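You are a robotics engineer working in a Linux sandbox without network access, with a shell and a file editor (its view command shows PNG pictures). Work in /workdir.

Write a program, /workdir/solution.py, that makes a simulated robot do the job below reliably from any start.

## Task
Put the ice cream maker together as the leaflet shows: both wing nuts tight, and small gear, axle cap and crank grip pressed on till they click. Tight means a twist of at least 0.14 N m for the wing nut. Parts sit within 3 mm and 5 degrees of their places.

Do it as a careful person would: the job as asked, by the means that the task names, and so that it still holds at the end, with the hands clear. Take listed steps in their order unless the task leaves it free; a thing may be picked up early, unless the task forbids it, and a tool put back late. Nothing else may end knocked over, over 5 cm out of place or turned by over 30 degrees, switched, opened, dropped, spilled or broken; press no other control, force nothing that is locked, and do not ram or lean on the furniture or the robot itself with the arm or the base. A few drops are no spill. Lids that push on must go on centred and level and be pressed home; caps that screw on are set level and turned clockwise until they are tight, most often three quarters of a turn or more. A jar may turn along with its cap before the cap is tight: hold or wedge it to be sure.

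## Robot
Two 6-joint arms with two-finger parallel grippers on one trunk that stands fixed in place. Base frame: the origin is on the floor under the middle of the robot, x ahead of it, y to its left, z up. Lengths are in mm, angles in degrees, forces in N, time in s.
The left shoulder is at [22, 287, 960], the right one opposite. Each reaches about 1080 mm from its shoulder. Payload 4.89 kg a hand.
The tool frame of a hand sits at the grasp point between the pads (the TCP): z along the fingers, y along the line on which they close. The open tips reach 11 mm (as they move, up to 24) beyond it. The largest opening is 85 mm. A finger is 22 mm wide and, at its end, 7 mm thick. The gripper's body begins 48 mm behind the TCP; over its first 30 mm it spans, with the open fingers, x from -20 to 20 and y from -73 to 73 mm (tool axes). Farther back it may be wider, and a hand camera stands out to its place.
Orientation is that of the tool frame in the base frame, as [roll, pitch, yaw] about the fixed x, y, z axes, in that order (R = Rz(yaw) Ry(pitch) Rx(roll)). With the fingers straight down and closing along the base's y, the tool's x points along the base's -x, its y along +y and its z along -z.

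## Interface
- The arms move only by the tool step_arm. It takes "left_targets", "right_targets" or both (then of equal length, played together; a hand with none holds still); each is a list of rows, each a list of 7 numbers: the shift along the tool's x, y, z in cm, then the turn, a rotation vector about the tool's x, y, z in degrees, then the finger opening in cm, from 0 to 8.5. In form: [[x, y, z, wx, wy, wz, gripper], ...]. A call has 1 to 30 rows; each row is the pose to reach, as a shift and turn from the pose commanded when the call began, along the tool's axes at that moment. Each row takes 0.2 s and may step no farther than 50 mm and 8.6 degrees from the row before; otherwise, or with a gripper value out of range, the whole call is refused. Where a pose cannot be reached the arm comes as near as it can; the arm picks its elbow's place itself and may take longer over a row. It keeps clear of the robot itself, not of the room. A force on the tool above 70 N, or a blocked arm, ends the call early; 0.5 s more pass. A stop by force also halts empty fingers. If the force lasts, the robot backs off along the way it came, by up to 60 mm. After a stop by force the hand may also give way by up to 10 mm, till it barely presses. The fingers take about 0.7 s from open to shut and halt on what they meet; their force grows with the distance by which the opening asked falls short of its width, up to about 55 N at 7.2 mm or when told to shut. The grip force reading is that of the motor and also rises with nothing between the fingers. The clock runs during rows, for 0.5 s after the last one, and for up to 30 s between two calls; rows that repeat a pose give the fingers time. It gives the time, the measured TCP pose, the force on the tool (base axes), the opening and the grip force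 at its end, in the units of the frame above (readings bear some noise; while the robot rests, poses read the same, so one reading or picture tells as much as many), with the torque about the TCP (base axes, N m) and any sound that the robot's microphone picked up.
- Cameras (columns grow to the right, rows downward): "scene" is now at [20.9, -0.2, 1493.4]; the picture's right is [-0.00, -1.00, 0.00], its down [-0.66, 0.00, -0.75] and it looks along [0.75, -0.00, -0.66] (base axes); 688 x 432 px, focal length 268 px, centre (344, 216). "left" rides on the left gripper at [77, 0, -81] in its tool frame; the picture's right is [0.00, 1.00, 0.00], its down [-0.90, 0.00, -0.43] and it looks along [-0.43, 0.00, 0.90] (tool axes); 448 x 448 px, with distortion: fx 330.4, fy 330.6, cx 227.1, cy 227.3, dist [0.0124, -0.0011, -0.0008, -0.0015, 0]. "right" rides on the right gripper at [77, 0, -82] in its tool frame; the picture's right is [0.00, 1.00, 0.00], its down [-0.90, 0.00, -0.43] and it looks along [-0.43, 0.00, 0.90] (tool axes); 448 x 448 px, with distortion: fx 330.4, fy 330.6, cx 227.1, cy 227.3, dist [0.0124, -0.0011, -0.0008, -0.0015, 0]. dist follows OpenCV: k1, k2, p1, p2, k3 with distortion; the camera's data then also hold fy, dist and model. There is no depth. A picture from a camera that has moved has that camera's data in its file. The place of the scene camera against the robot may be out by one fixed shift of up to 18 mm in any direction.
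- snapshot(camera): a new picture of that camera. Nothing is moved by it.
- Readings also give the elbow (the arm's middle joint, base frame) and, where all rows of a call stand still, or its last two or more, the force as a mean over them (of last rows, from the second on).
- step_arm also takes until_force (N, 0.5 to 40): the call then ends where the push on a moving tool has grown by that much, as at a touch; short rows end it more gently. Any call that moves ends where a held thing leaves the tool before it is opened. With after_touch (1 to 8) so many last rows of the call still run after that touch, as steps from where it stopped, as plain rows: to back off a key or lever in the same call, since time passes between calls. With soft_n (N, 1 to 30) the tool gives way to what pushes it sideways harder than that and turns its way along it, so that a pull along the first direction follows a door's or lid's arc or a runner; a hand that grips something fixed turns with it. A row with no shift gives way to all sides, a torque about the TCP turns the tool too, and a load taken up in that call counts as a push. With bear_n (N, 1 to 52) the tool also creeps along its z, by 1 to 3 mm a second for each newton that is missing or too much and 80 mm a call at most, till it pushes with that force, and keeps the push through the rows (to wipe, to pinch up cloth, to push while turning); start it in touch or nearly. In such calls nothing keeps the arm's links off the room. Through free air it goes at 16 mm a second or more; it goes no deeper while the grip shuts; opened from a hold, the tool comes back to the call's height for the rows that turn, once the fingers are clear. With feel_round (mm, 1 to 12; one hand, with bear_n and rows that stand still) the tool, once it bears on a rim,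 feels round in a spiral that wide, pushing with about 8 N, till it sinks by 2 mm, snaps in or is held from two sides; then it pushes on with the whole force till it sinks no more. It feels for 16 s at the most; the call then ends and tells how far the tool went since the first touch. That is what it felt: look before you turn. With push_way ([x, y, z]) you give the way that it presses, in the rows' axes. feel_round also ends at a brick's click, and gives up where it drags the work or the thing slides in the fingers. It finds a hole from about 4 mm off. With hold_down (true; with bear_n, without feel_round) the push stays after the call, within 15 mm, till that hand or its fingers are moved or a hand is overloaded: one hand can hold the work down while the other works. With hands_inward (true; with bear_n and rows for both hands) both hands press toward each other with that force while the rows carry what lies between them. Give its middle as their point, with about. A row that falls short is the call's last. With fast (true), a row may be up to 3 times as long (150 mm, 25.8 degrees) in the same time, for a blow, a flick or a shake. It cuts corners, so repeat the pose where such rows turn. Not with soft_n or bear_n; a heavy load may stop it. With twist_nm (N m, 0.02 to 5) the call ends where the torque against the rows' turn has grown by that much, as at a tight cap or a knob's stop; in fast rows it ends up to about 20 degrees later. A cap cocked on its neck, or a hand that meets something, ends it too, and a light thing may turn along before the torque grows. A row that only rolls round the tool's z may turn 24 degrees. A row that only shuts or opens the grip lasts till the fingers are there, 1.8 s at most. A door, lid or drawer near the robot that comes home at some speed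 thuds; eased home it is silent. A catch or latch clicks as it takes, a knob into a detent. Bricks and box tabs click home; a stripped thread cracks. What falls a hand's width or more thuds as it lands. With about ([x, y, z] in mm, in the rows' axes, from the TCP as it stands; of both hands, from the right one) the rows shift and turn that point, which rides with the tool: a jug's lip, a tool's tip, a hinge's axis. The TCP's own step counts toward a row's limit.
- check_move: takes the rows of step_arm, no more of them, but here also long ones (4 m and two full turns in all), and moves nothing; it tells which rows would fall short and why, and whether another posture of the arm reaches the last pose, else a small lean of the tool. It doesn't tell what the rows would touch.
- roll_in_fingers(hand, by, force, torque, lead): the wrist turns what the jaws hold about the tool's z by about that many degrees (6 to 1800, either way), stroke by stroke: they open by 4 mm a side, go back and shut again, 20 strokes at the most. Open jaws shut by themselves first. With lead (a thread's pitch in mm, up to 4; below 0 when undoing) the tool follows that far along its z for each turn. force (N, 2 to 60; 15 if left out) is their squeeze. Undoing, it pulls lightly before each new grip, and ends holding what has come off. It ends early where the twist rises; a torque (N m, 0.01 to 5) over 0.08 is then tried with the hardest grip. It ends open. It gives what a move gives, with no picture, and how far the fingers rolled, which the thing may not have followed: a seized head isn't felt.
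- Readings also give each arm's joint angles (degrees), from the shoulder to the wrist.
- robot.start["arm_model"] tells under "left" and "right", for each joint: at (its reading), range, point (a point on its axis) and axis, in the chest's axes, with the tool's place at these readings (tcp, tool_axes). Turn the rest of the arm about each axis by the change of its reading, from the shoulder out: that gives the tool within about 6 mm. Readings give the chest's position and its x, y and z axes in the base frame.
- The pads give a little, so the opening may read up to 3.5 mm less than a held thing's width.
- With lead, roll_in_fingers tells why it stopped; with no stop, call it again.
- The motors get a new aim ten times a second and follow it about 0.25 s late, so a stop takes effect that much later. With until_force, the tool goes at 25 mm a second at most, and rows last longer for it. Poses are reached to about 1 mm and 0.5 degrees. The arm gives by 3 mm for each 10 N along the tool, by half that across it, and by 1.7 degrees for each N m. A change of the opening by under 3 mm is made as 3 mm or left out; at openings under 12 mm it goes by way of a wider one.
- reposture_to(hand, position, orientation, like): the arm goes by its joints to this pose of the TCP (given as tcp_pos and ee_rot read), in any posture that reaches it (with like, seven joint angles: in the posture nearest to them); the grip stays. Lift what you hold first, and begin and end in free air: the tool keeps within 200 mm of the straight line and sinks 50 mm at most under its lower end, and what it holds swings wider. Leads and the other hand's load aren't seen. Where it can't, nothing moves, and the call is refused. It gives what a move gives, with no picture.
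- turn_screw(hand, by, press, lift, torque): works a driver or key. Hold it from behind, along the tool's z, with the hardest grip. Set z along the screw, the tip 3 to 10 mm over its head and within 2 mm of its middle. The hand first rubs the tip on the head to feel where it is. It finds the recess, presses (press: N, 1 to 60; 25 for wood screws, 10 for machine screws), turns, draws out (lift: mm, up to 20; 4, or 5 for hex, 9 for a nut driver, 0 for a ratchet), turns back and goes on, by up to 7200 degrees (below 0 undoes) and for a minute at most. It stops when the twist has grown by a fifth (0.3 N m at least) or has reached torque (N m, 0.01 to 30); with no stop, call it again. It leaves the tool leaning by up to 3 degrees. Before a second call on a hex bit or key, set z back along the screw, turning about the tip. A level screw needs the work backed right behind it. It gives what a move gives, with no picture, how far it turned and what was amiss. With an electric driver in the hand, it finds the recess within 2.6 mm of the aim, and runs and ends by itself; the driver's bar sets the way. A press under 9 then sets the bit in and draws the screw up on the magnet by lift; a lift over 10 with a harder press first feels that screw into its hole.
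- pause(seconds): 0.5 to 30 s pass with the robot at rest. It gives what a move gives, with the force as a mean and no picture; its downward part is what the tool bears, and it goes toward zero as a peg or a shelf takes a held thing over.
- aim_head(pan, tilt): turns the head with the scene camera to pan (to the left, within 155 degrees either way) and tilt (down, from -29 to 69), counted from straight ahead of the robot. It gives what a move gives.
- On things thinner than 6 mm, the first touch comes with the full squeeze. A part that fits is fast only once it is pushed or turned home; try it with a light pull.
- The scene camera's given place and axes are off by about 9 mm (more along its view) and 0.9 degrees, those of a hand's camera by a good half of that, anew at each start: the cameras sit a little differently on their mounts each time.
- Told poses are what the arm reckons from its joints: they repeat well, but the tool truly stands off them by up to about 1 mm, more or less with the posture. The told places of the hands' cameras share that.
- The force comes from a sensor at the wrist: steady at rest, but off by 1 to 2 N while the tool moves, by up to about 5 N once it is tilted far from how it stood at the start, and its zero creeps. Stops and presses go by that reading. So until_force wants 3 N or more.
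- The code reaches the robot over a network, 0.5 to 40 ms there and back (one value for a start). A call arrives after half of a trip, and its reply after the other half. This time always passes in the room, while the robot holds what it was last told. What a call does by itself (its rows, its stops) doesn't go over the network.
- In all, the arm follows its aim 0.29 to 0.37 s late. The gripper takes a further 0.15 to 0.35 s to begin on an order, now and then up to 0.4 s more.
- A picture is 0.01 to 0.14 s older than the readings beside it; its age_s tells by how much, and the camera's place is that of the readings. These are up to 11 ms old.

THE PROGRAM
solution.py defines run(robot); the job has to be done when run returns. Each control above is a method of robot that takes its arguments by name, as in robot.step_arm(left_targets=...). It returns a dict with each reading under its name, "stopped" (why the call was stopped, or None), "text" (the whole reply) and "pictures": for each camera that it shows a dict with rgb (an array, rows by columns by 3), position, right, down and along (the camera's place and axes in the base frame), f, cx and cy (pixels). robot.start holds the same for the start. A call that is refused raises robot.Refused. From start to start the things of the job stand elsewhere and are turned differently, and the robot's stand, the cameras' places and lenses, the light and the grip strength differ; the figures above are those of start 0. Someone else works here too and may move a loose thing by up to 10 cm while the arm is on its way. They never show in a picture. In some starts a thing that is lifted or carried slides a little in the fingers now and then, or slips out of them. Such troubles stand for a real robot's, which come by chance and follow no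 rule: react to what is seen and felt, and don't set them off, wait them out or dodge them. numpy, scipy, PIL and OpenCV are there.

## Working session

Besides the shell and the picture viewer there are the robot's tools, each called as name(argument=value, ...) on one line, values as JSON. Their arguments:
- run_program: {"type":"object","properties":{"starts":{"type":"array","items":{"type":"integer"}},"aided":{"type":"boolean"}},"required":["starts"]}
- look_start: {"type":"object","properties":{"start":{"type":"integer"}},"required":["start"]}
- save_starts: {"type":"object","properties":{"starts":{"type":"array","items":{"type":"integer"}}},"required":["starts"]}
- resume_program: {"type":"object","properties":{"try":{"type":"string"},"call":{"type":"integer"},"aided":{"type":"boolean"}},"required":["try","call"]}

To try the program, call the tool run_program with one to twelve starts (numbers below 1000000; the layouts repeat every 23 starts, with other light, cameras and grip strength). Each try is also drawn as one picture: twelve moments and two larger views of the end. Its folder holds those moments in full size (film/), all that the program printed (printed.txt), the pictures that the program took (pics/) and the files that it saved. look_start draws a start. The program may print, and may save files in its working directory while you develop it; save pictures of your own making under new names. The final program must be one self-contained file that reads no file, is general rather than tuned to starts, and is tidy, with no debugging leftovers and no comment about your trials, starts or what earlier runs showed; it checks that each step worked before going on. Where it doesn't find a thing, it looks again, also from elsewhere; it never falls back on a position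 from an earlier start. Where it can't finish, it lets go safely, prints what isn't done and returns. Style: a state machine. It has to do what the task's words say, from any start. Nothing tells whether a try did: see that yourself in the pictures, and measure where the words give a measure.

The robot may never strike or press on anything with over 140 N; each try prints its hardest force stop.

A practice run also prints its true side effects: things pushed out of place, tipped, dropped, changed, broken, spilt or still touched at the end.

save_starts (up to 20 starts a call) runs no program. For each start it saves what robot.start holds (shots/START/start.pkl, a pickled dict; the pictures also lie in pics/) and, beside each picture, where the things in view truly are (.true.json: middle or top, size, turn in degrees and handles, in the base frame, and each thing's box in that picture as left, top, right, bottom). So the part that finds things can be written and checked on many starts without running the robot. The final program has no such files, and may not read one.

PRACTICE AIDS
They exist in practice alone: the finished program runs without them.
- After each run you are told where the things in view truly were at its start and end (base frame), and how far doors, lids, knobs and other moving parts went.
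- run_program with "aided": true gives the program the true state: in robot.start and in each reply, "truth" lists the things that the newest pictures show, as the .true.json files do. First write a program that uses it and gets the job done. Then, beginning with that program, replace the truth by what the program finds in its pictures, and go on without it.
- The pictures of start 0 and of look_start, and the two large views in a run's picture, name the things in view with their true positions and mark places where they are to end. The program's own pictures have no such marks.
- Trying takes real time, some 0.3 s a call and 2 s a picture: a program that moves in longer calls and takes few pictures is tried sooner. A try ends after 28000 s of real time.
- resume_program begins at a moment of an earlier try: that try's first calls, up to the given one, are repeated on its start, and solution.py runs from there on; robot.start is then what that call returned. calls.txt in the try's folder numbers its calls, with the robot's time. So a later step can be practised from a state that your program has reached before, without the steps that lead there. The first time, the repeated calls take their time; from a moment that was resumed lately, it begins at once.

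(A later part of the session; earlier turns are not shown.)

```bash
cd /workdir && ls && wc -l src/* && ls runs | tail -15
```

```text
dev
pics
runs
shots
solution.py
src
start0
    16 src/00_head.py
     7 src/05_dev.py
   150 src/10_geometry.py
    77 src/20_shapes.py
    61 src/25_parts.py
   239 src/30_vision.py
   337 src/40_finding.py
   197 src/55_arms.py
    86 src/60_space.py
   179 src/70_planning.py
   102 src/80_handling.py
   488 src/90_assembly.py
    16 src/99_dev.py
  1955 total
026_start157
026_start158
026_start160
027_start139
027_start142
027_start154
027_start155
027_start161
027_start162
027_start163
027_start164
027_start165
027_start166
027_start167
027_start168
```

```bash
cd /workdir && cat src/00_head.py src/05_dev.py src/10_geometry.py src/20_shapes.py src/25_parts.py
```

```text
"""Puts the ice cream maker together with two arms.

The hand cameras survey the table, calibrate themselves from these pictures and find the parts by
fitting models to their outlines. A state machine then takes the parts in the leaflet's order: it
looks closely, plans a grasp, stands the part up first where need be, lines it up by sight, feels it
into place, screws or presses it fast and checks the result. Lengths are in mm, angles in degrees.
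"""
import itertools
from collections import namedtuple
from operator import itemgetter

import cv2
import numpy as np
from scipy.spatial.transform import Rotation

first = itemgetter(0)
LOG, NOTES, CALLS, TRUTH = [], [], [0, 0.0], {}  #DEV
def log(*a): LOG.append(' '.join(str(x.round(2) if isinstance(x, np.ndarray) else round(float(x), 2) if isinstance(x, float) else x) for x in a))  #DEV
def show(p): return '%s tilt %.1f yaw %.1f' % (p[:3, 3].round(1), tilt_of(p), heading(p[:3, 0]))  #DEV
def describe(t): return '%s tilt %.1f yaw %.1f roll %.0f' % (t.middle.round(1), tilt_of(t.pose), heading(t.pose[:3, 0]), np.degrees(np.arcsin(t.pose[2, 0])))  #DEV
def note(tag, views, items): NOTES.append((len(LOG), tag, [(v.picture.get('n'), v.pose, v.tool, [(s.vertices.astype('f4'), s.faces.astype('i2'), p) for s, p in v.hand]) for v in views], [(s.vertices.astype('f4'), s.faces.astype('i2'), p) for s, p in items])); LOG[-1] += ' #%d' % (len(NOTES) - 1)  #DEV
def trace(a, r): h = 'left' if 'left_targets' in a else 'right'; LOG.append('    . %d [%s] %s n%d %s p%s F%s T%s w%s %s %s' % (CALLS[0], r['time'], h[0], len(a[h + '_targets']), {k: v for k, v in a.items() if 'targets' not in k} or '', r[h + '_tcp_pos'], r[h + '_wrist_force'], r[h + '_ft_torque'], r[h + '_width'], (r['stopped'] or '')[8:110], [l for l in r['text'].splitlines() if l.startswith('heard')] or ''))  #DEV
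np.set_printoptions(suppress=True, linewidth=200)  #DEV
# ---------------------------------------------------------------- geometry

UP = np.array([0.0, 0.0, 1.0])


def unit(v):
    v = np.asarray(v, float)
    return v / np.maximum(np.linalg.norm(v, axis=-1, keepdims=True), 1e-12)


def dot(a, b):
    return np.sum(a * b, axis=-1)


def turn(axis, degrees):
    """Rotation matrix about an axis."""
    return Rotation.from_rotvec(unit(axis) * degrees, degrees=True).as_matrix()


def rotvec(matrix):
    return Rotation.from_matrix(matrix).as_rotvec(degrees=True)


def angle_between(a, b):
    return np.degrees(np.arccos(np.clip(unit(a) @ unit(b), -1, 1)))


def swing(a, b):
    """The shortest rotation that takes direction a to direction b."""
    axis = np.cross(a, b)
    if np.linalg.norm(axis) < 1e-9:
        axis = np.cross(a, (0.3, 0.5, 0.8))
    return turn(axis, angle_between(a, b))


def heading(v):
    return np.degrees(np.arctan2(v[1], v[0]))


def wrap(degrees, period=360.0):
    return (degrees + period / 2) % period - period / 2


def frame(position=(0, 0, 0), rotation=np.eye(3)):
    pose = np.eye(4)
    pose[:3, :3], pose[:3, 3] = rotation, position
    return pose


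def inverse(pose):
    return frame(-pose[:3, :3].T @ pose[:3, 3], pose[:3, :3].T)


def apply(pose, points):
    return np.asarray(points, float) @ pose[:3, :3].T + pose[:3, 3]


def shifted(pose, shift):
    return frame(pose[:3, 3] + shift, pose[:3, :3])


def turned(pose, rotation, about):
    return frame(about + rotation @ (pose[:3, 3] - about), rotation @ pose[:3, :3])


def upright(pose):
    return frame(pose[:3, 3], turn(UP, heading(pose[:3, 0])))


def tilt_of(pose):
    return angle_between(pose[:3, 2], UP)


def circle(radius, count=24):
    a = np.arange(count) * 2 * np.pi / count
    return radius * np.c_[np.cos(a), np.sin(a)]


def loft(rings, closed=False):
    """Vertices and triangles of the skin over rings of equally many points."""
    rings = np.asarray(rings, float)
    count, n = rings.shape[:2]
    i, j = np.arange(n), (np.arange(n) + 1) % n
    faces = []
    for k in range(count if closed else count - 1):
        a, b = k * n, (k + 1) % count * n
        faces += [np.c_[a + i, a + j, b + j], np.c_[a + i, b + j, b + i]]
    vertices = rings.reshape(-1, 3)
    if not closed:
        low, top = np.full(n, len(vertices)), (count - 1) * n
        faces += [np.c_[low, j, i], np.c_[low + 1, top + i, top + j]]
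        vertices = np.vstack([vertices, rings[0].mean(0), rings[-1].mean(0)])
    return vertices, np.vstack(faces)


def lathe(profile, at=(0, 0), closed=False, count=24):
    """A round solid from (radius, height) pairs that run up its outside."""
    return loft([np.c_[circle(r, count) + at, np.full(count, z)] for r, z in profile], closed)


def rod(radius, low, high, at=(0, 0), count=16):
    return lathe([(radius, low), (radius, high)], at, count=count)


def prism(outline, low, high, hub=None):
    """A solid over a counter-clockwise outline that is star-shaped about the hub or its mean."""
    vertices, faces = loft([np.c_[outline, np.full(len(outline), z)] for z in (low, high)])
    if hub is not None:
        vertices[-2:, :2] = hub
    return vertices, faces


def box(x, y, z):
    (x0, x1), (y0, y1) = sorted(x), sorted(y)
    return prism([(x0, y0), (x1, y0), (x1, y1), (x0, y1)], *z)


def placed(solid, pose):
    return apply(pose, solid[0]), solid[1]


class Shape:
    """A union of solids, with the edges that can show as lines in a picture."""

    def __init__(self, *solids):
        starts = np.cumsum([0] + [len(v) for v, _ in solids])
        self.vertices = np.vstack([v for v, _ in solids])
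        self.faces = np.vstack([f + s for (_, f), s in zip(solids, starts)])
        a, b, c = self.vertices[self.faces.T]
        self.normals = unit(np.cross(b - a, c - a))
        pairs = np.sort(np.vstack([self.faces[:, k] for k in ([0, 1], [1, 2], [2, 0])]), axis=1)
        order = np.lexsort(pairs.T)
        sides = (order % len(self.faces)).reshape(-1, 2)
        bend = np.einsum('ij,ij->i', *self.normals[sides.T])
        bent = bend < 0.9999
        self.edges, self.sides, self.sharp = pairs[order[::2]][bent], sides[bent], bend[bent] < 0.72
        self.middle = (self.vertices.min(0) + self.vertices.max(0)) / 2
        self.radius = np.linalg.norm(self.vertices - self.middle, axis=1).max()

    def skin(self, count=None):
        """Points spread over the surface, by default one to each square millimetre."""
        a, b, c = self.vertices[self.faces.T]
        area = np.cumsum(np.linalg.norm(np.cross(b - a, c - a), axis=1) / 2)
        k = np.arange(count or int(area[-1])) + 0.5
        face = np.searchsorted(area, k * area[-1] / len(k))
        out, across = np.sqrt(k * 0.7548777 % 1)[:, None], (k * 0.5698403 % 1)[:, None]
        return a[face] + out * (b - a)[face] + out * across * (c - b)[face]

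    def facing(self, eye):
        return np.einsum('ij,ij->i', self.normals, eye - self.vertices[self.faces[:, 0]]) > 0
# ---------------------------------------------------------------- the shapes of things
# Each stands as in the finished machine, its origin at its foot; the studs lie along y.

STUD_Y, AXLE_X, PIN_X = 73.5, 57.0, 31.0
BOARD_HEIGHT, DASHER_STAND = 9.0, (-65, 170, 0)
WING = [(5.6, 0.6), (11.9, 3.9), (16.4, 12.2), (15.5, 15.8), (12.9, 17.9), (8, 15.2), (4.8, 8.6)]


def tube(outside, bore, count=24):
    return lathe(outside + [(bore, outside[-1][1]), (bore, outside[0][1])], closed=True, count=count)


def post(radius, low, high, at=(0, 0)):
    return lathe([(radius, low), (radius, high - 1), (radius - 1, high)], at, count=16)


def cog(count, root, tip, widths, phase=0.0):
    flank = np.c_[np.linspace(root, tip, 3), widths]
    tooth = np.vstack([flank * (1, -1), flank[::-1]])
    return prism(np.vstack([tooth @ turn(UP, phase + 360 * k / count)[:2, :2].T for k in range(count)]), 0, 10)


def both_ends(*solids):
    return [*solids, *[placed(solid, frame(rotation=turn(UP, 180))) for solid in solids]]


def fingertip(width):
    """How far the fingers reach beyond the tool's point at an opening."""
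    return 24 - 13 * ((width - 10) / 75) ** 2


def fingers(width):
    inner, tip = width / 2 - 0.6, fingertip(width) + 0.6
    side = [(inner, tip), (inner, -48), (max(inner + 36, 57), -48), (inner + 26, tip - 42), (inner + 15, tip - 38),
            (inner + 14.5, tip - 8), (inner + 8.5, tip)]
    edgewise = np.array([[0, 0, 1], [1, 0, 0], [0, 1, 0]])
    return Shape(*both_ends(placed(prism(side, -11.8, 11.8, (inner + 7, -20)), frame(rotation=edgewise))))


def pad(inner, outer):
    """A slab of a wide-open finger's pad, in the tool's frame."""
    corner = np.array([5.75, 5.3]) + circle(5.25, 16)[:5]
    face = np.vstack([(11, -26.9), corner, corner[::-1] * (-1, 1), (-11, -26.9)])
    return placed(prism(face, inner, outer), frame(rotation=turn((1, 0, 0), 90)))


PADS = Shape(*both_ends(pad(42.7, 44), pad(44, 49.3)))
PAD_BACKS = Shape(*both_ends(box((-7, 7), (44.2, 58), (-26.8, 2)), box((-10, 8.5), (44.2, 75), (-40, -26.7))))
BOARD = Shape(box((-150, 150), (-420, 420), (-BOARD_HEIGHT, -0.05)), box((-142, 142), (-412, 412), (-0.05, 0)))
HOLDERS = Shape(*[box((x - 12, x + 12), (y - 5.2, y + 5.2), (0, 8)) for x, y in ((50, -185), (50, -275), (107, -230))],
                *[box((-65 + a, -65 + 3.4 * a), (y - 5, y + 5), (0, 40)) for a in (-2.5, 2.5) for y in (138, 202)],
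                rod(9, 0, 4, (-65, 170)), rod(4.8, 0, 9, (-30, 280)))
TUB = Shape(lathe([(71.6, 0), (78, 79), (69, 79), (63.5, 12)], count=48), tube([(47.5, 12), (47.5, 20)], 44.5, 48),
            *both_ends(box((-26.7, 26.7), (66.6, 82.3), (102.6, 107.5)), rod(3, 107.5, 130, (0, STUD_Y)),
                       box((-11, 11), (68, 81), (79, 102.6))))
CAN = Shape(lathe([(42.3, 0), (42.6, 77), (39.9, 78.2), (41.3, 2)], count=48), tube([(8.3, 2), (8.3, 8)], 5.5))
DASHER = Shape(post(4.8, 0, 121), *[box((-2, 2), (-36.5, 36.5), z) for z in ((5, 14), (29.5, 38), (53, 61.5))],
               *both_ends(box((-2, 2), (28.5, 36.5), (5, 61.5))))
COVER = Shape(tube([(40, 0), (40, 5.3), (44.3, 5.3), (44.3, 7.1), (11.7, 11.5), (11.7, 21.5)], 5, 48))
BRIDGE = Shape(prism([(-14, -87.7), (14, -87.7), (14, -20), (64.8, -12.5), (69.8, -7.8), (69.8, 7.8), (64.8, 12.5),
                      (14, 20), (14, 87.7), (-14, 87.7)], 0, 8.7, (0, 0)),
               *both_ends(box((14, 26.7), (63, 87.7), (0, 8.7)), box((-26.7, -14), (63, 87.7), (0, 8.7)),
                          rod(3.3, 0, 8.7, (0, STUD_Y))),
               rod(8.2, 0, 8.7), post(4.7, 8.7, 39, (AXLE_X, 0)))
NUT = Shape(tube([(7, 0), (7, 8.4)], 3, 16),
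            *both_ends(placed(prism(WING, -1.35, 1.35), frame(rotation=turn((1, 0, 0), 90)))))
BUSH = Shape(tube([(8, 0), (8, 7), (12, 7), (12, 17)], 5.1))
SPACER = Shape(tube([(12, 0), (12, 9)], 5.2))
GEAR = Shape(cog(10, 11.35, 17.75, (2.2, 2.1, 0.8)), rod(5, 0, 10))
WHEEL = Shape(cog(28, 38.4, 44.7, (2.73, 2.14, 0.75), 180 / 28), rod(5, 0, 10),
              *[rod(6.7, 0, 10, at) for at in circle(24, 6)[1:]], post(3.9, 10, 30, (PIN_X, 0)))
CAP = Shape(lathe([(9.1, 0), (9.1, 12.5), (5.5, 15.5)]), rod(4.9, 0, 10))
GRIP = Shape(lathe([(8.5, 0), (7.8, 8), (10.7, 21), (11.3, 27), (9.5, 33), (4.5, 36)]), rod(4, 0, 10))

# What tells a part from the same one turned half round.
BRIDGE_MARK = Shape(post(4.7, 8.7, 39, (AXLE_X, 0)))
WHEEL_MARK = Shape(post(3.9, 10, 30, (PIN_X, 0)), rod(6.7, 9.9, 10, (-24, 0)))
# ---------------------------------------------------------------- the kinds of parts

# Colours as logarithms against the mat's: middle and spread of red - green, blue - green and green.
COLOURS = {
    'mat': ((0.0, 0.0, -0.1), (0.04, 0.04, 0.3)),
    'white': ((0.16, 0.11, 0.05), (0.04, 0.05, 0.28)),
    'dark': ((0.22, 0.04, -1.0), (0.07, 0.09, 0.4)),
    'wood': ((0.34, -0.1, 0.05), (0.05, 0.09, 0.13)),
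    'tan': ((0.41, -0.26, -0.15), (0.04, 0.1, 0.17)),
    'yellow': ((0.28, -0.26, 0.08), (0.04, 0.13, 0.12)),
    'brass': ((0.33, -0.75, -0.35), (0.1, 0.28, 0.3)),
    'orange': ((0.9, -0.9, -1.1), (0.12, 0.4, 0.45)),
    'red': ((0.95, 0.08, -0.55), (0.3, 0.1, 0.5)),
    'teal': ((-0.45, 0.16, -0.1), (0.2, 0.06, 0.3)),
}

# A kind shows its colours best at level above the ground, and looks the same after a turn by period
# about its axis (0: after any turn). Its rests are the ways in which it can lie, as turns from standing;
# after a fall, it may also lie in one of its tumbles. A mark shows which way round it is.
Kind = namedtuple('Kind', 'name shape colours level period rests tumbles mark', defaults=((), None))
STANDING, UPSIDE_DOWN = np.eye(3), turn((1, 0, 0), 180)


def lying(tilt, roll=0):
    return turn((1, 0, 0), tilt) @ turn(UP, roll)


KINDS = {kind.name: kind for kind in [
    Kind('tub', TUB, ['orange'], 50, 180, [STANDING]),
    Kind('can', CAN, ['white', 'dark'], 78, 0, [STANDING], [lying(90)]),
    Kind('dasher', DASHER, ['white'], 40, 180, [STANDING], [lying(90, 90)]),
    Kind('cover', COVER, ['white'], 7, 0, [STANDING]),
    Kind('bridge', BRIDGE, ['teal'], 14, 360, [STANDING], mark=BRIDGE_MARK),
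    Kind('wheel', WHEEL, ['red'], 8, 360, [STANDING], mark=WHEEL_MARK),
    Kind('gear', GEAR, ['yellow', 'brass'], 8, 36, [STANDING], [lying(90)]),
    Kind('bush', BUSH, ['yellow', 'brass'], 12, 0, [STANDING, UPSIDE_DOWN, lying(70), lying(90)]),
    Kind('spacer', SPACER, ['dark'], 8, 0, [STANDING, lying(90)]),
    Kind('cap', CAP, ['white'], 11, 0, [STANDING, lying(90)], [UPSIDE_DOWN]),
    Kind('grip', GRIP, ['wood', 'tan'], 15, 0, [STANDING, lying(86)]),
    Kind('nut', NUT, ['yellow', 'brass'], 7, 180,
         [STANDING, lying(90), lying(90, 17), lying(90, -17), lying(121), lying(148)]),
]}

# The leaflet's steps. A part's seat is where its foot ends up in the tub's frame; before it is fastened
# it stands proud of that. On the way down it passes gates: each is the part that it has to be centred
# on, and the height at which they meet. A press fit takes a force of up to press.
Step = namedtuple('Step', 'title name seat gates proud press', defaults=(0, 0))
STEPS = [
    Step('cream can', 'can', (0, 0, 12), [('tub', 20)]),
    Step('dasher', 'dasher', (0, 0, 15), [('can', 90), ('can', 20)]),
    Step('can cover', 'cover', (0, 0, 84), [('dasher', 136), ('can', 90)]),
    Step('gear bridge', 'bridge', (0, 0, 108), [('tub', 130)]),
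    Step('left wing nut', 'nut', (0, STUD_Y, 117), [('bridge', 130)], 6),
    Step('right wing nut', 'nut', (0, -STUD_Y, 117), [('bridge', 130)], 6),
    Step('flanged bush', 'bush', (0, 0, 109.5), [('dasher', 136), ('bridge', 116.7)]),
    Step('wheel spacer', 'spacer', (AXLE_X, 0, 117), [('bridge', 147)]),
    Step('small gear', 'gear', (0, 0, 126), [('bridge', 136)], 1, 62),
    Step('crank wheel', 'wheel', (AXLE_X, 0, 126), [('bridge', 147), ('gear', 136)]),
    Step('axle cap', 'cap', (AXLE_X, 0, 137), [('bridge', 147)], 1, 54),
    Step('crank grip', 'grip', (AXLE_X + PIN_X, 0, 136), [('wheel', 156)], 3, 32),
]
```

```bash
cd /workdir && cat src/30_vision.py
```

```text
# ---------------------------------------------------------------- pictures and outline fitting

def told_pose(picture):
    left, _, right = np.linalg.svd(np.c_[picture['right'], picture['down'], picture['along']])
    return frame(picture['position'], left @ right)


def look_up(image, pixels):
    return cv2.remap(image, pixels.astype(np.float32), None, cv2.INTER_LINEAR)


class View:
    """A picture with its camera's pose; blockers are (shape, pose) pairs that may hide things."""

    def __init__(self, picture, pose, tool=None, hand=()):
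        self.picture, self.pose, self.tool, self.hand, self.blockers = picture, pose, tool, list(hand), list(hand)
        self.rgb, self.colours = np.asarray(picture['rgb'], np.float32), None
        self.focal = np.array([picture['f'], picture.get('fy', picture['f'])], float)
        self.centre = np.array([picture['cx'], picture['cy']], float)
        self.lens = np.array(picture.get('dist', np.zeros(5)), float)
        self.size = np.array(self.rgb.shape[1::-1])
        self.smooth = cv2.GaussianBlur(self.rgb, (0, 0), 0.6)
        level = self.smooth.mean(axis=2, keepdims=True) + 40
        dx, dy = (cv2.Scharr(self.smooth, -1, *order) / (32 * level) for order in ((1, 0), (0, 1)))
        lines = np.stack([dot(dx, dx), dot(dx, dy), dot(dy, dy)], -1)
        self.lines = cv2.GaussianBlur(lines / (lines[..., :1] + lines[..., 2:] + 0.05 ** 2), (0, 0), 0.8)

    @property
    def eye(self):
        return self.pose[:3, 3]

    def project(self, points):
        """Pixels and depths of points in the base frame."""
        local = (np.asarray(points, float) - self.eye) @ self.pose[:3, :3]
        depth = np.maximum(local[..., 2], 1.0)
        x, y = local[..., 0] / depth, local[..., 1] / depth
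        k1, k2, p1, p2, _ = self.lens
        near = x * x + y * y < 2
        r2 = near * (x * x + y * y)
        gain = 1 + r2 * (k1 + k2 * r2)
        u = x * gain + near * (2 * p1 * x * y + p2 * (r2 + 2 * x * x))
        v = y * gain + near * (2 * p2 * x * y + p1 * (r2 + 2 * y * y))
        return np.stack([u, v], -1) * self.focal + self.centre, depth

    def rays(self, pixels):
        """Directions through pixels, in the camera's axes."""
        matrix = np.array([[self.focal[0], 0, self.centre[0]], [0, self.focal[1], self.centre[1]], [0, 0, 1]])
        flat = cv2.undistortPoints(np.asarray(pixels, float).reshape(-1, 1, 2), matrix, self.lens)[:, 0]
        return np.c_[flat, np.ones(len(flat))]

    def on_level(self, pixels, height):
        """Where the rays through pixels meet a level plane."""
        rays = self.rays(pixels) @ self.pose[:3, :3].T
        return self.eye + rays * ((height - self.eye[2]) / np.minimum(rays[:, 2], -1e-3))[:, None]

    def inside(self, pixels, margin=3):
        return np.all((pixels > margin) & (pixels < self.size - 1 - margin), axis=-1)

    def sample(self, pixels):
        return cv2.remap(self.smooth, pixels.astype(np.float32), None, cv2.INTER_CUBIC,
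                         borderMode=cv2.BORDER_REPLICATE)

    def hidden(self, points, things):
        """Which points lie behind a face of the given (shape, pose) pairs."""
        rays = points - self.eye
        length = np.linalg.norm(rays, axis=1)
        rays = rays / length[:, None]
        covered = np.zeros(len(points), bool)
        for shape, pose in things:
            to_middle = apply(pose, shape.middle) - self.eye
            along = np.clip(rays @ to_middle, 0, length)
            close = np.linalg.norm(rays * along[:, None] - to_middle, axis=1) < shape.radius
            close = np.flatnonzero(close & ~covered)
            if len(close) == 0:
                continue
            eye = apply(inverse(pose), self.eye)
            front = shape.facing(eye)
            a, b, c = shape.vertices[shape.faces[front].T] - eye
            local = rays[close] @ pose[:3, :3]
            ray, face = np.nonzero((local @ np.cross(a, b).T < 0) & (local @ np.cross(b, c).T < 0)
                                   & (local @ np.cross(c, a).T < 0))
            normal = shape.normals[front][face]
            reach = np.einsum('ij,ij->i', normal, a[face]) / np.einsum('ij,ij->i', normal, local[ray])
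            covered[close[ray[reach < length[close[ray]] - 0.4]]] = True
        return covered

    def outline(self, shape, pose, count=160):
        """Points on the lines that a shape would show: places, pixels, normals in the picture."""
        front = shape.facing(apply(inverse(pose), self.eye))[shape.sides]
        lines = shape.edges[(front[:, 0] != front[:, 1]) | (shape.sharp & front[:, 0])]
        ends = apply(pose, shape.vertices)[lines]
        pixels, _ = self.project(ends)
        step = pixels[:, 1] - pixels[:, 0]
        length = np.clip(np.linalg.norm(step, axis=1), 1e-6, 500)
        total = np.cumsum(length)
        count = int(min(count, total[-1] / 1.5)) + 1
        spot = (np.arange(count) + 0.5) * total[-1] / count
        line = np.searchsorted(total, spot)
        share = 1 - (total[line] - spot) / length[line]
        points = ends[line, 0] + share[:, None] * (ends[line, 1] - ends[line, 0])
        pixels, depth = self.project(points)
        keep = self.inside(pixels) & (depth > 20)
        keep[keep] = ~self.hidden(points[keep], [(shape, pose)] + self.blockers)
        return points[keep], pixels[keep], unit(step[line[keep]][:, ::-1] * (1, -1))

    def edge_profile(self, pixels, normals, reach):
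        """Offsets along the normals, and how strongly a line runs across each offset."""
        offsets = np.arange(-2 * reach - 1, 2 * reach + 2) / 2
        spots = pixels[:, None] + offsets[:, None] * normals[:, None]
        side = normals[:, None, ::-1] * (0.8, -0.8)
        one, other = self.sample(spots + side), self.sample(spots - side)
        mean = (one + other) / 2
        across = np.linalg.norm(mean[:, 2:] - mean[:, :-2], axis=2)
        lengthwise = np.linalg.norm(one - other, axis=2)[:, 1:-1] / 1.6
        return offsets[1:-1], np.maximum(across - lengthwise, 0) / (mean[:, 1:-1].mean(axis=2) + 40)

    def edges_near(self, pixels, normals, reach):
        """For each outline point, the offset of the likeliest edge and its trust from 0 to 1."""
        offsets, strength = self.edge_profile(pixels, normals, reach)
        before, here, after = strength[:, :-2], strength[:, 1:-1], strength[:, 2:]
        trust = (here >= before) * (here >= after) * here ** 2 / (here ** 2 + 0.07 ** 2)
        best = np.argmax(trust * here ** 0.3 * np.exp(-(offsets[1:-1] / reach) ** 2), axis=1)
        before, here, after, trust = (a[np.arange(len(best)), best] for a in (before, here, after, trust))
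        nudge = 0.25 * (after - before) / np.maximum(2 * here - before - after, 1e-6)
        return offsets[1:-1][best] + np.clip(nudge, -0.25, 0.25), trust

    def gradient(self, points, normals):
        """How far each point's pixel goes along its normal for a shift of the point."""
        local = (points - self.eye) @ self.pose[:3, :3]
        slope = np.c_[normals, -np.einsum('ij,ij->i', normals, local[:, :2]) / local[:, 2]]
        return slope * (self.focal[0] / local[:, 2:]) @ self.pose[:3, :3].T


def nudged(pose, numbers, about):
    """A pose after a shift and a turn about a point, given as six numbers."""
    return shifted(turned(pose, Rotation.from_rotvec(numbers[3:], degrees=True).as_matrix(), about), numbers[:3])


def sightings(view, shape, pose, reach, count):
    """Outline points, their offsets to the nearest edges, these edges' weights and the slopes."""
    points, pixels, normals = view.outline(shape, pose, count)
    if len(points) < 4:
        return np.zeros((0, 3)), np.zeros(0), np.zeros(0), np.zeros((0, 3))
    offsets, trust = view.edges_near(pixels, normals, reach)
    return points, offsets, trust * min(2, 80 / len(points)), view.gradient(points, normals)


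def slopes(points, gradient, about):
    return np.c_[gradient, np.radians(np.cross(points - about, gradient))]


def robust_step(matrix, offsets, weights, stiffness, so_far, reach):
    """The least-squares step that heeds the edges that agree, against a spring to the first guess."""
    step = np.zeros(matrix.shape[1])
    for scale in np.geomspace(reach, reach / 4, 6):
        heed = weights / (1 + ((offsets - matrix @ step) / scale) ** 2)
        step = np.linalg.solve(matrix.T @ (matrix * heed[:, None]) + stiffness,
                               matrix.T @ (heed * offsets) - stiffness @ so_far)
    return step


def fit(shape, pose, views, play, reaches=(4, 3, 2, 2), count=160, axes=np.eye(3), pivot=None):
    """Fits a pose to the edges in views; play is how far a pivot may shift along axes and turn about them."""
    basis = np.kron(np.eye(2), axes)
    stiffness, moved = basis @ np.diag(np.array(play, float) ** -2) @ basis.T, np.zeros(6)
    for reach in reaches:
        about = apply(pose, shape.middle if pivot is None else pivot)
        seen = [sightings(view, shape, pose, reach, count) for view in views]
        points, offsets, weights, gradient = map(np.concatenate, zip(*seen))
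        step = robust_step(slopes(points, gradient, about), offsets, weights, stiffness, moved, reach)
        pose, moved = nudged(pose, step, about), moved + step
    return pose


def agreement(shape, pose, views):
    """The share of a shape's lines that lie on edges in the views."""
    hits, count = 0.0, 12
    for view in views:
        points, pixels, normals = view.outline(shape, pose, 400)
        if len(points) > 3:
            offsets, trust = view.edges_near(pixels, normals, 2)
            hits, count = hits + trust @ np.exp(-offsets ** 2), count + len(points)
    return hits / count


def slide(shape, pose, views, shifts, count=60):
    """How well a shape's lines meet edges after each of many small shifts."""
    total, seen = np.zeros(len(shifts)), 8
    for view in views:
        points, pixels, normals = view.outline(shape, pose, count)
        if len(points) < 4:
            continue
        xx, xy, yy = np.moveaxis(look_up(view.lines, view.project(points[:, None] + shifts)[0]), -1, 0)
        nx, ny = normals.T[..., None]
        total, seen = total + ((xx - yy) * (nx * nx - ny * ny) + 4 * xy * nx * ny).sum(axis=0), seen + len(points)
    return total / seen


def track(shape, pose, views, play, shifts, turned_poses=(), doubts=(0.06, 0.06), **how):
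    """Refits a pose, and gives its agreement; one that is shifted or turned far must be better by doubts."""
    slid = [(slide(shape, start, views, shifts), start) for start in (pose, *turned_poses)]
    fits = [(fit(shape, pose, views, play, count=240, **how), 0)]
    for scores, start in sorted(slid, key=lambda pair: -pair[0].max())[:3]:
        far = fit(shape, shifted(start, shifts[np.argmax(scores)]), views, np.multiply(play, 3), count=240, **how)
        fits.append((far, doubts[start is not pose]))
    rated = [(agreement(shape, one, views), doubt, one) for one, doubt in fits]
    log('    track', np.array([r[:2] for r in rated]).T.round(2).tolist()) if doubts[0] > 0.1 else 0  #DEV
    score, _, pose = max(rated, key=lambda rating: rating[0] - rating[1])
    return score, pose


def spun(pose, axis, angles, about):
    return [turned(pose, turn(axis, angle), about) for angle in angles]


def lattice(reach, step):
    """Shifts in a grid; reach holds the extents along x, y and z."""
    ticks = [np.arange(-(extent // step), extent // step + 1) * step for extent in reach]
    return np.stack(np.meshgrid(*ticks), -1).reshape(-1, 3).astype(float)


def calibrate(views):
    """How a camera truly sits against its told pose, from the open fingers in its pictures."""
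    mounts = np.array([inverse(view.tool) @ told_pose(view.picture) for view in views])
    mount = frame(mounts[:, :3, 3].mean(axis=0), Rotation.from_matrix(mounts[:, :3, :3]).mean().as_matrix())
    still = View(dict(views[0].picture, rgb=16 * np.mean([np.sqrt(view.rgb) for view in views], axis=0)), mount)
    shifts = lattice((14, 14, 14), 1) * (1, 1, 2) @ mount[:3, :3].T
    scores = np.concatenate([slide(PADS, np.eye(4), [still], some, 100) for some in np.array_split(shifts, 8)])
    fits = []
    for roll, along in itertools.product((-0.8, 0, 0.8), (-4, -2, 0, 2, 4)):
        pads = turned(frame(shifts[np.argmax(scores)] + (0, 0, along)), turn(mount[:3, 2], roll), PADS.middle)
        for reach in (8, 6, 4, 3, 2):
            still.blockers = [(PAD_BACKS, pads)]
            pads = fit(PADS, pads, [still], (8, 8, 8, 0.7, 0.7, 0.7), (reach, reach), count=400)
        fits.append((agreement(PADS, pads, [still]), pads))
    pads = max(fits, key=first)[1]
    correction = inverse(mount) @ inverse(pads) @ mount
    log('calibrate', correction[:3, 3].round(1), rotvec(correction[:3, :3]).round(2), np.sort([f[0] for f in fits]).round(2))  #DEV
    return correction
```

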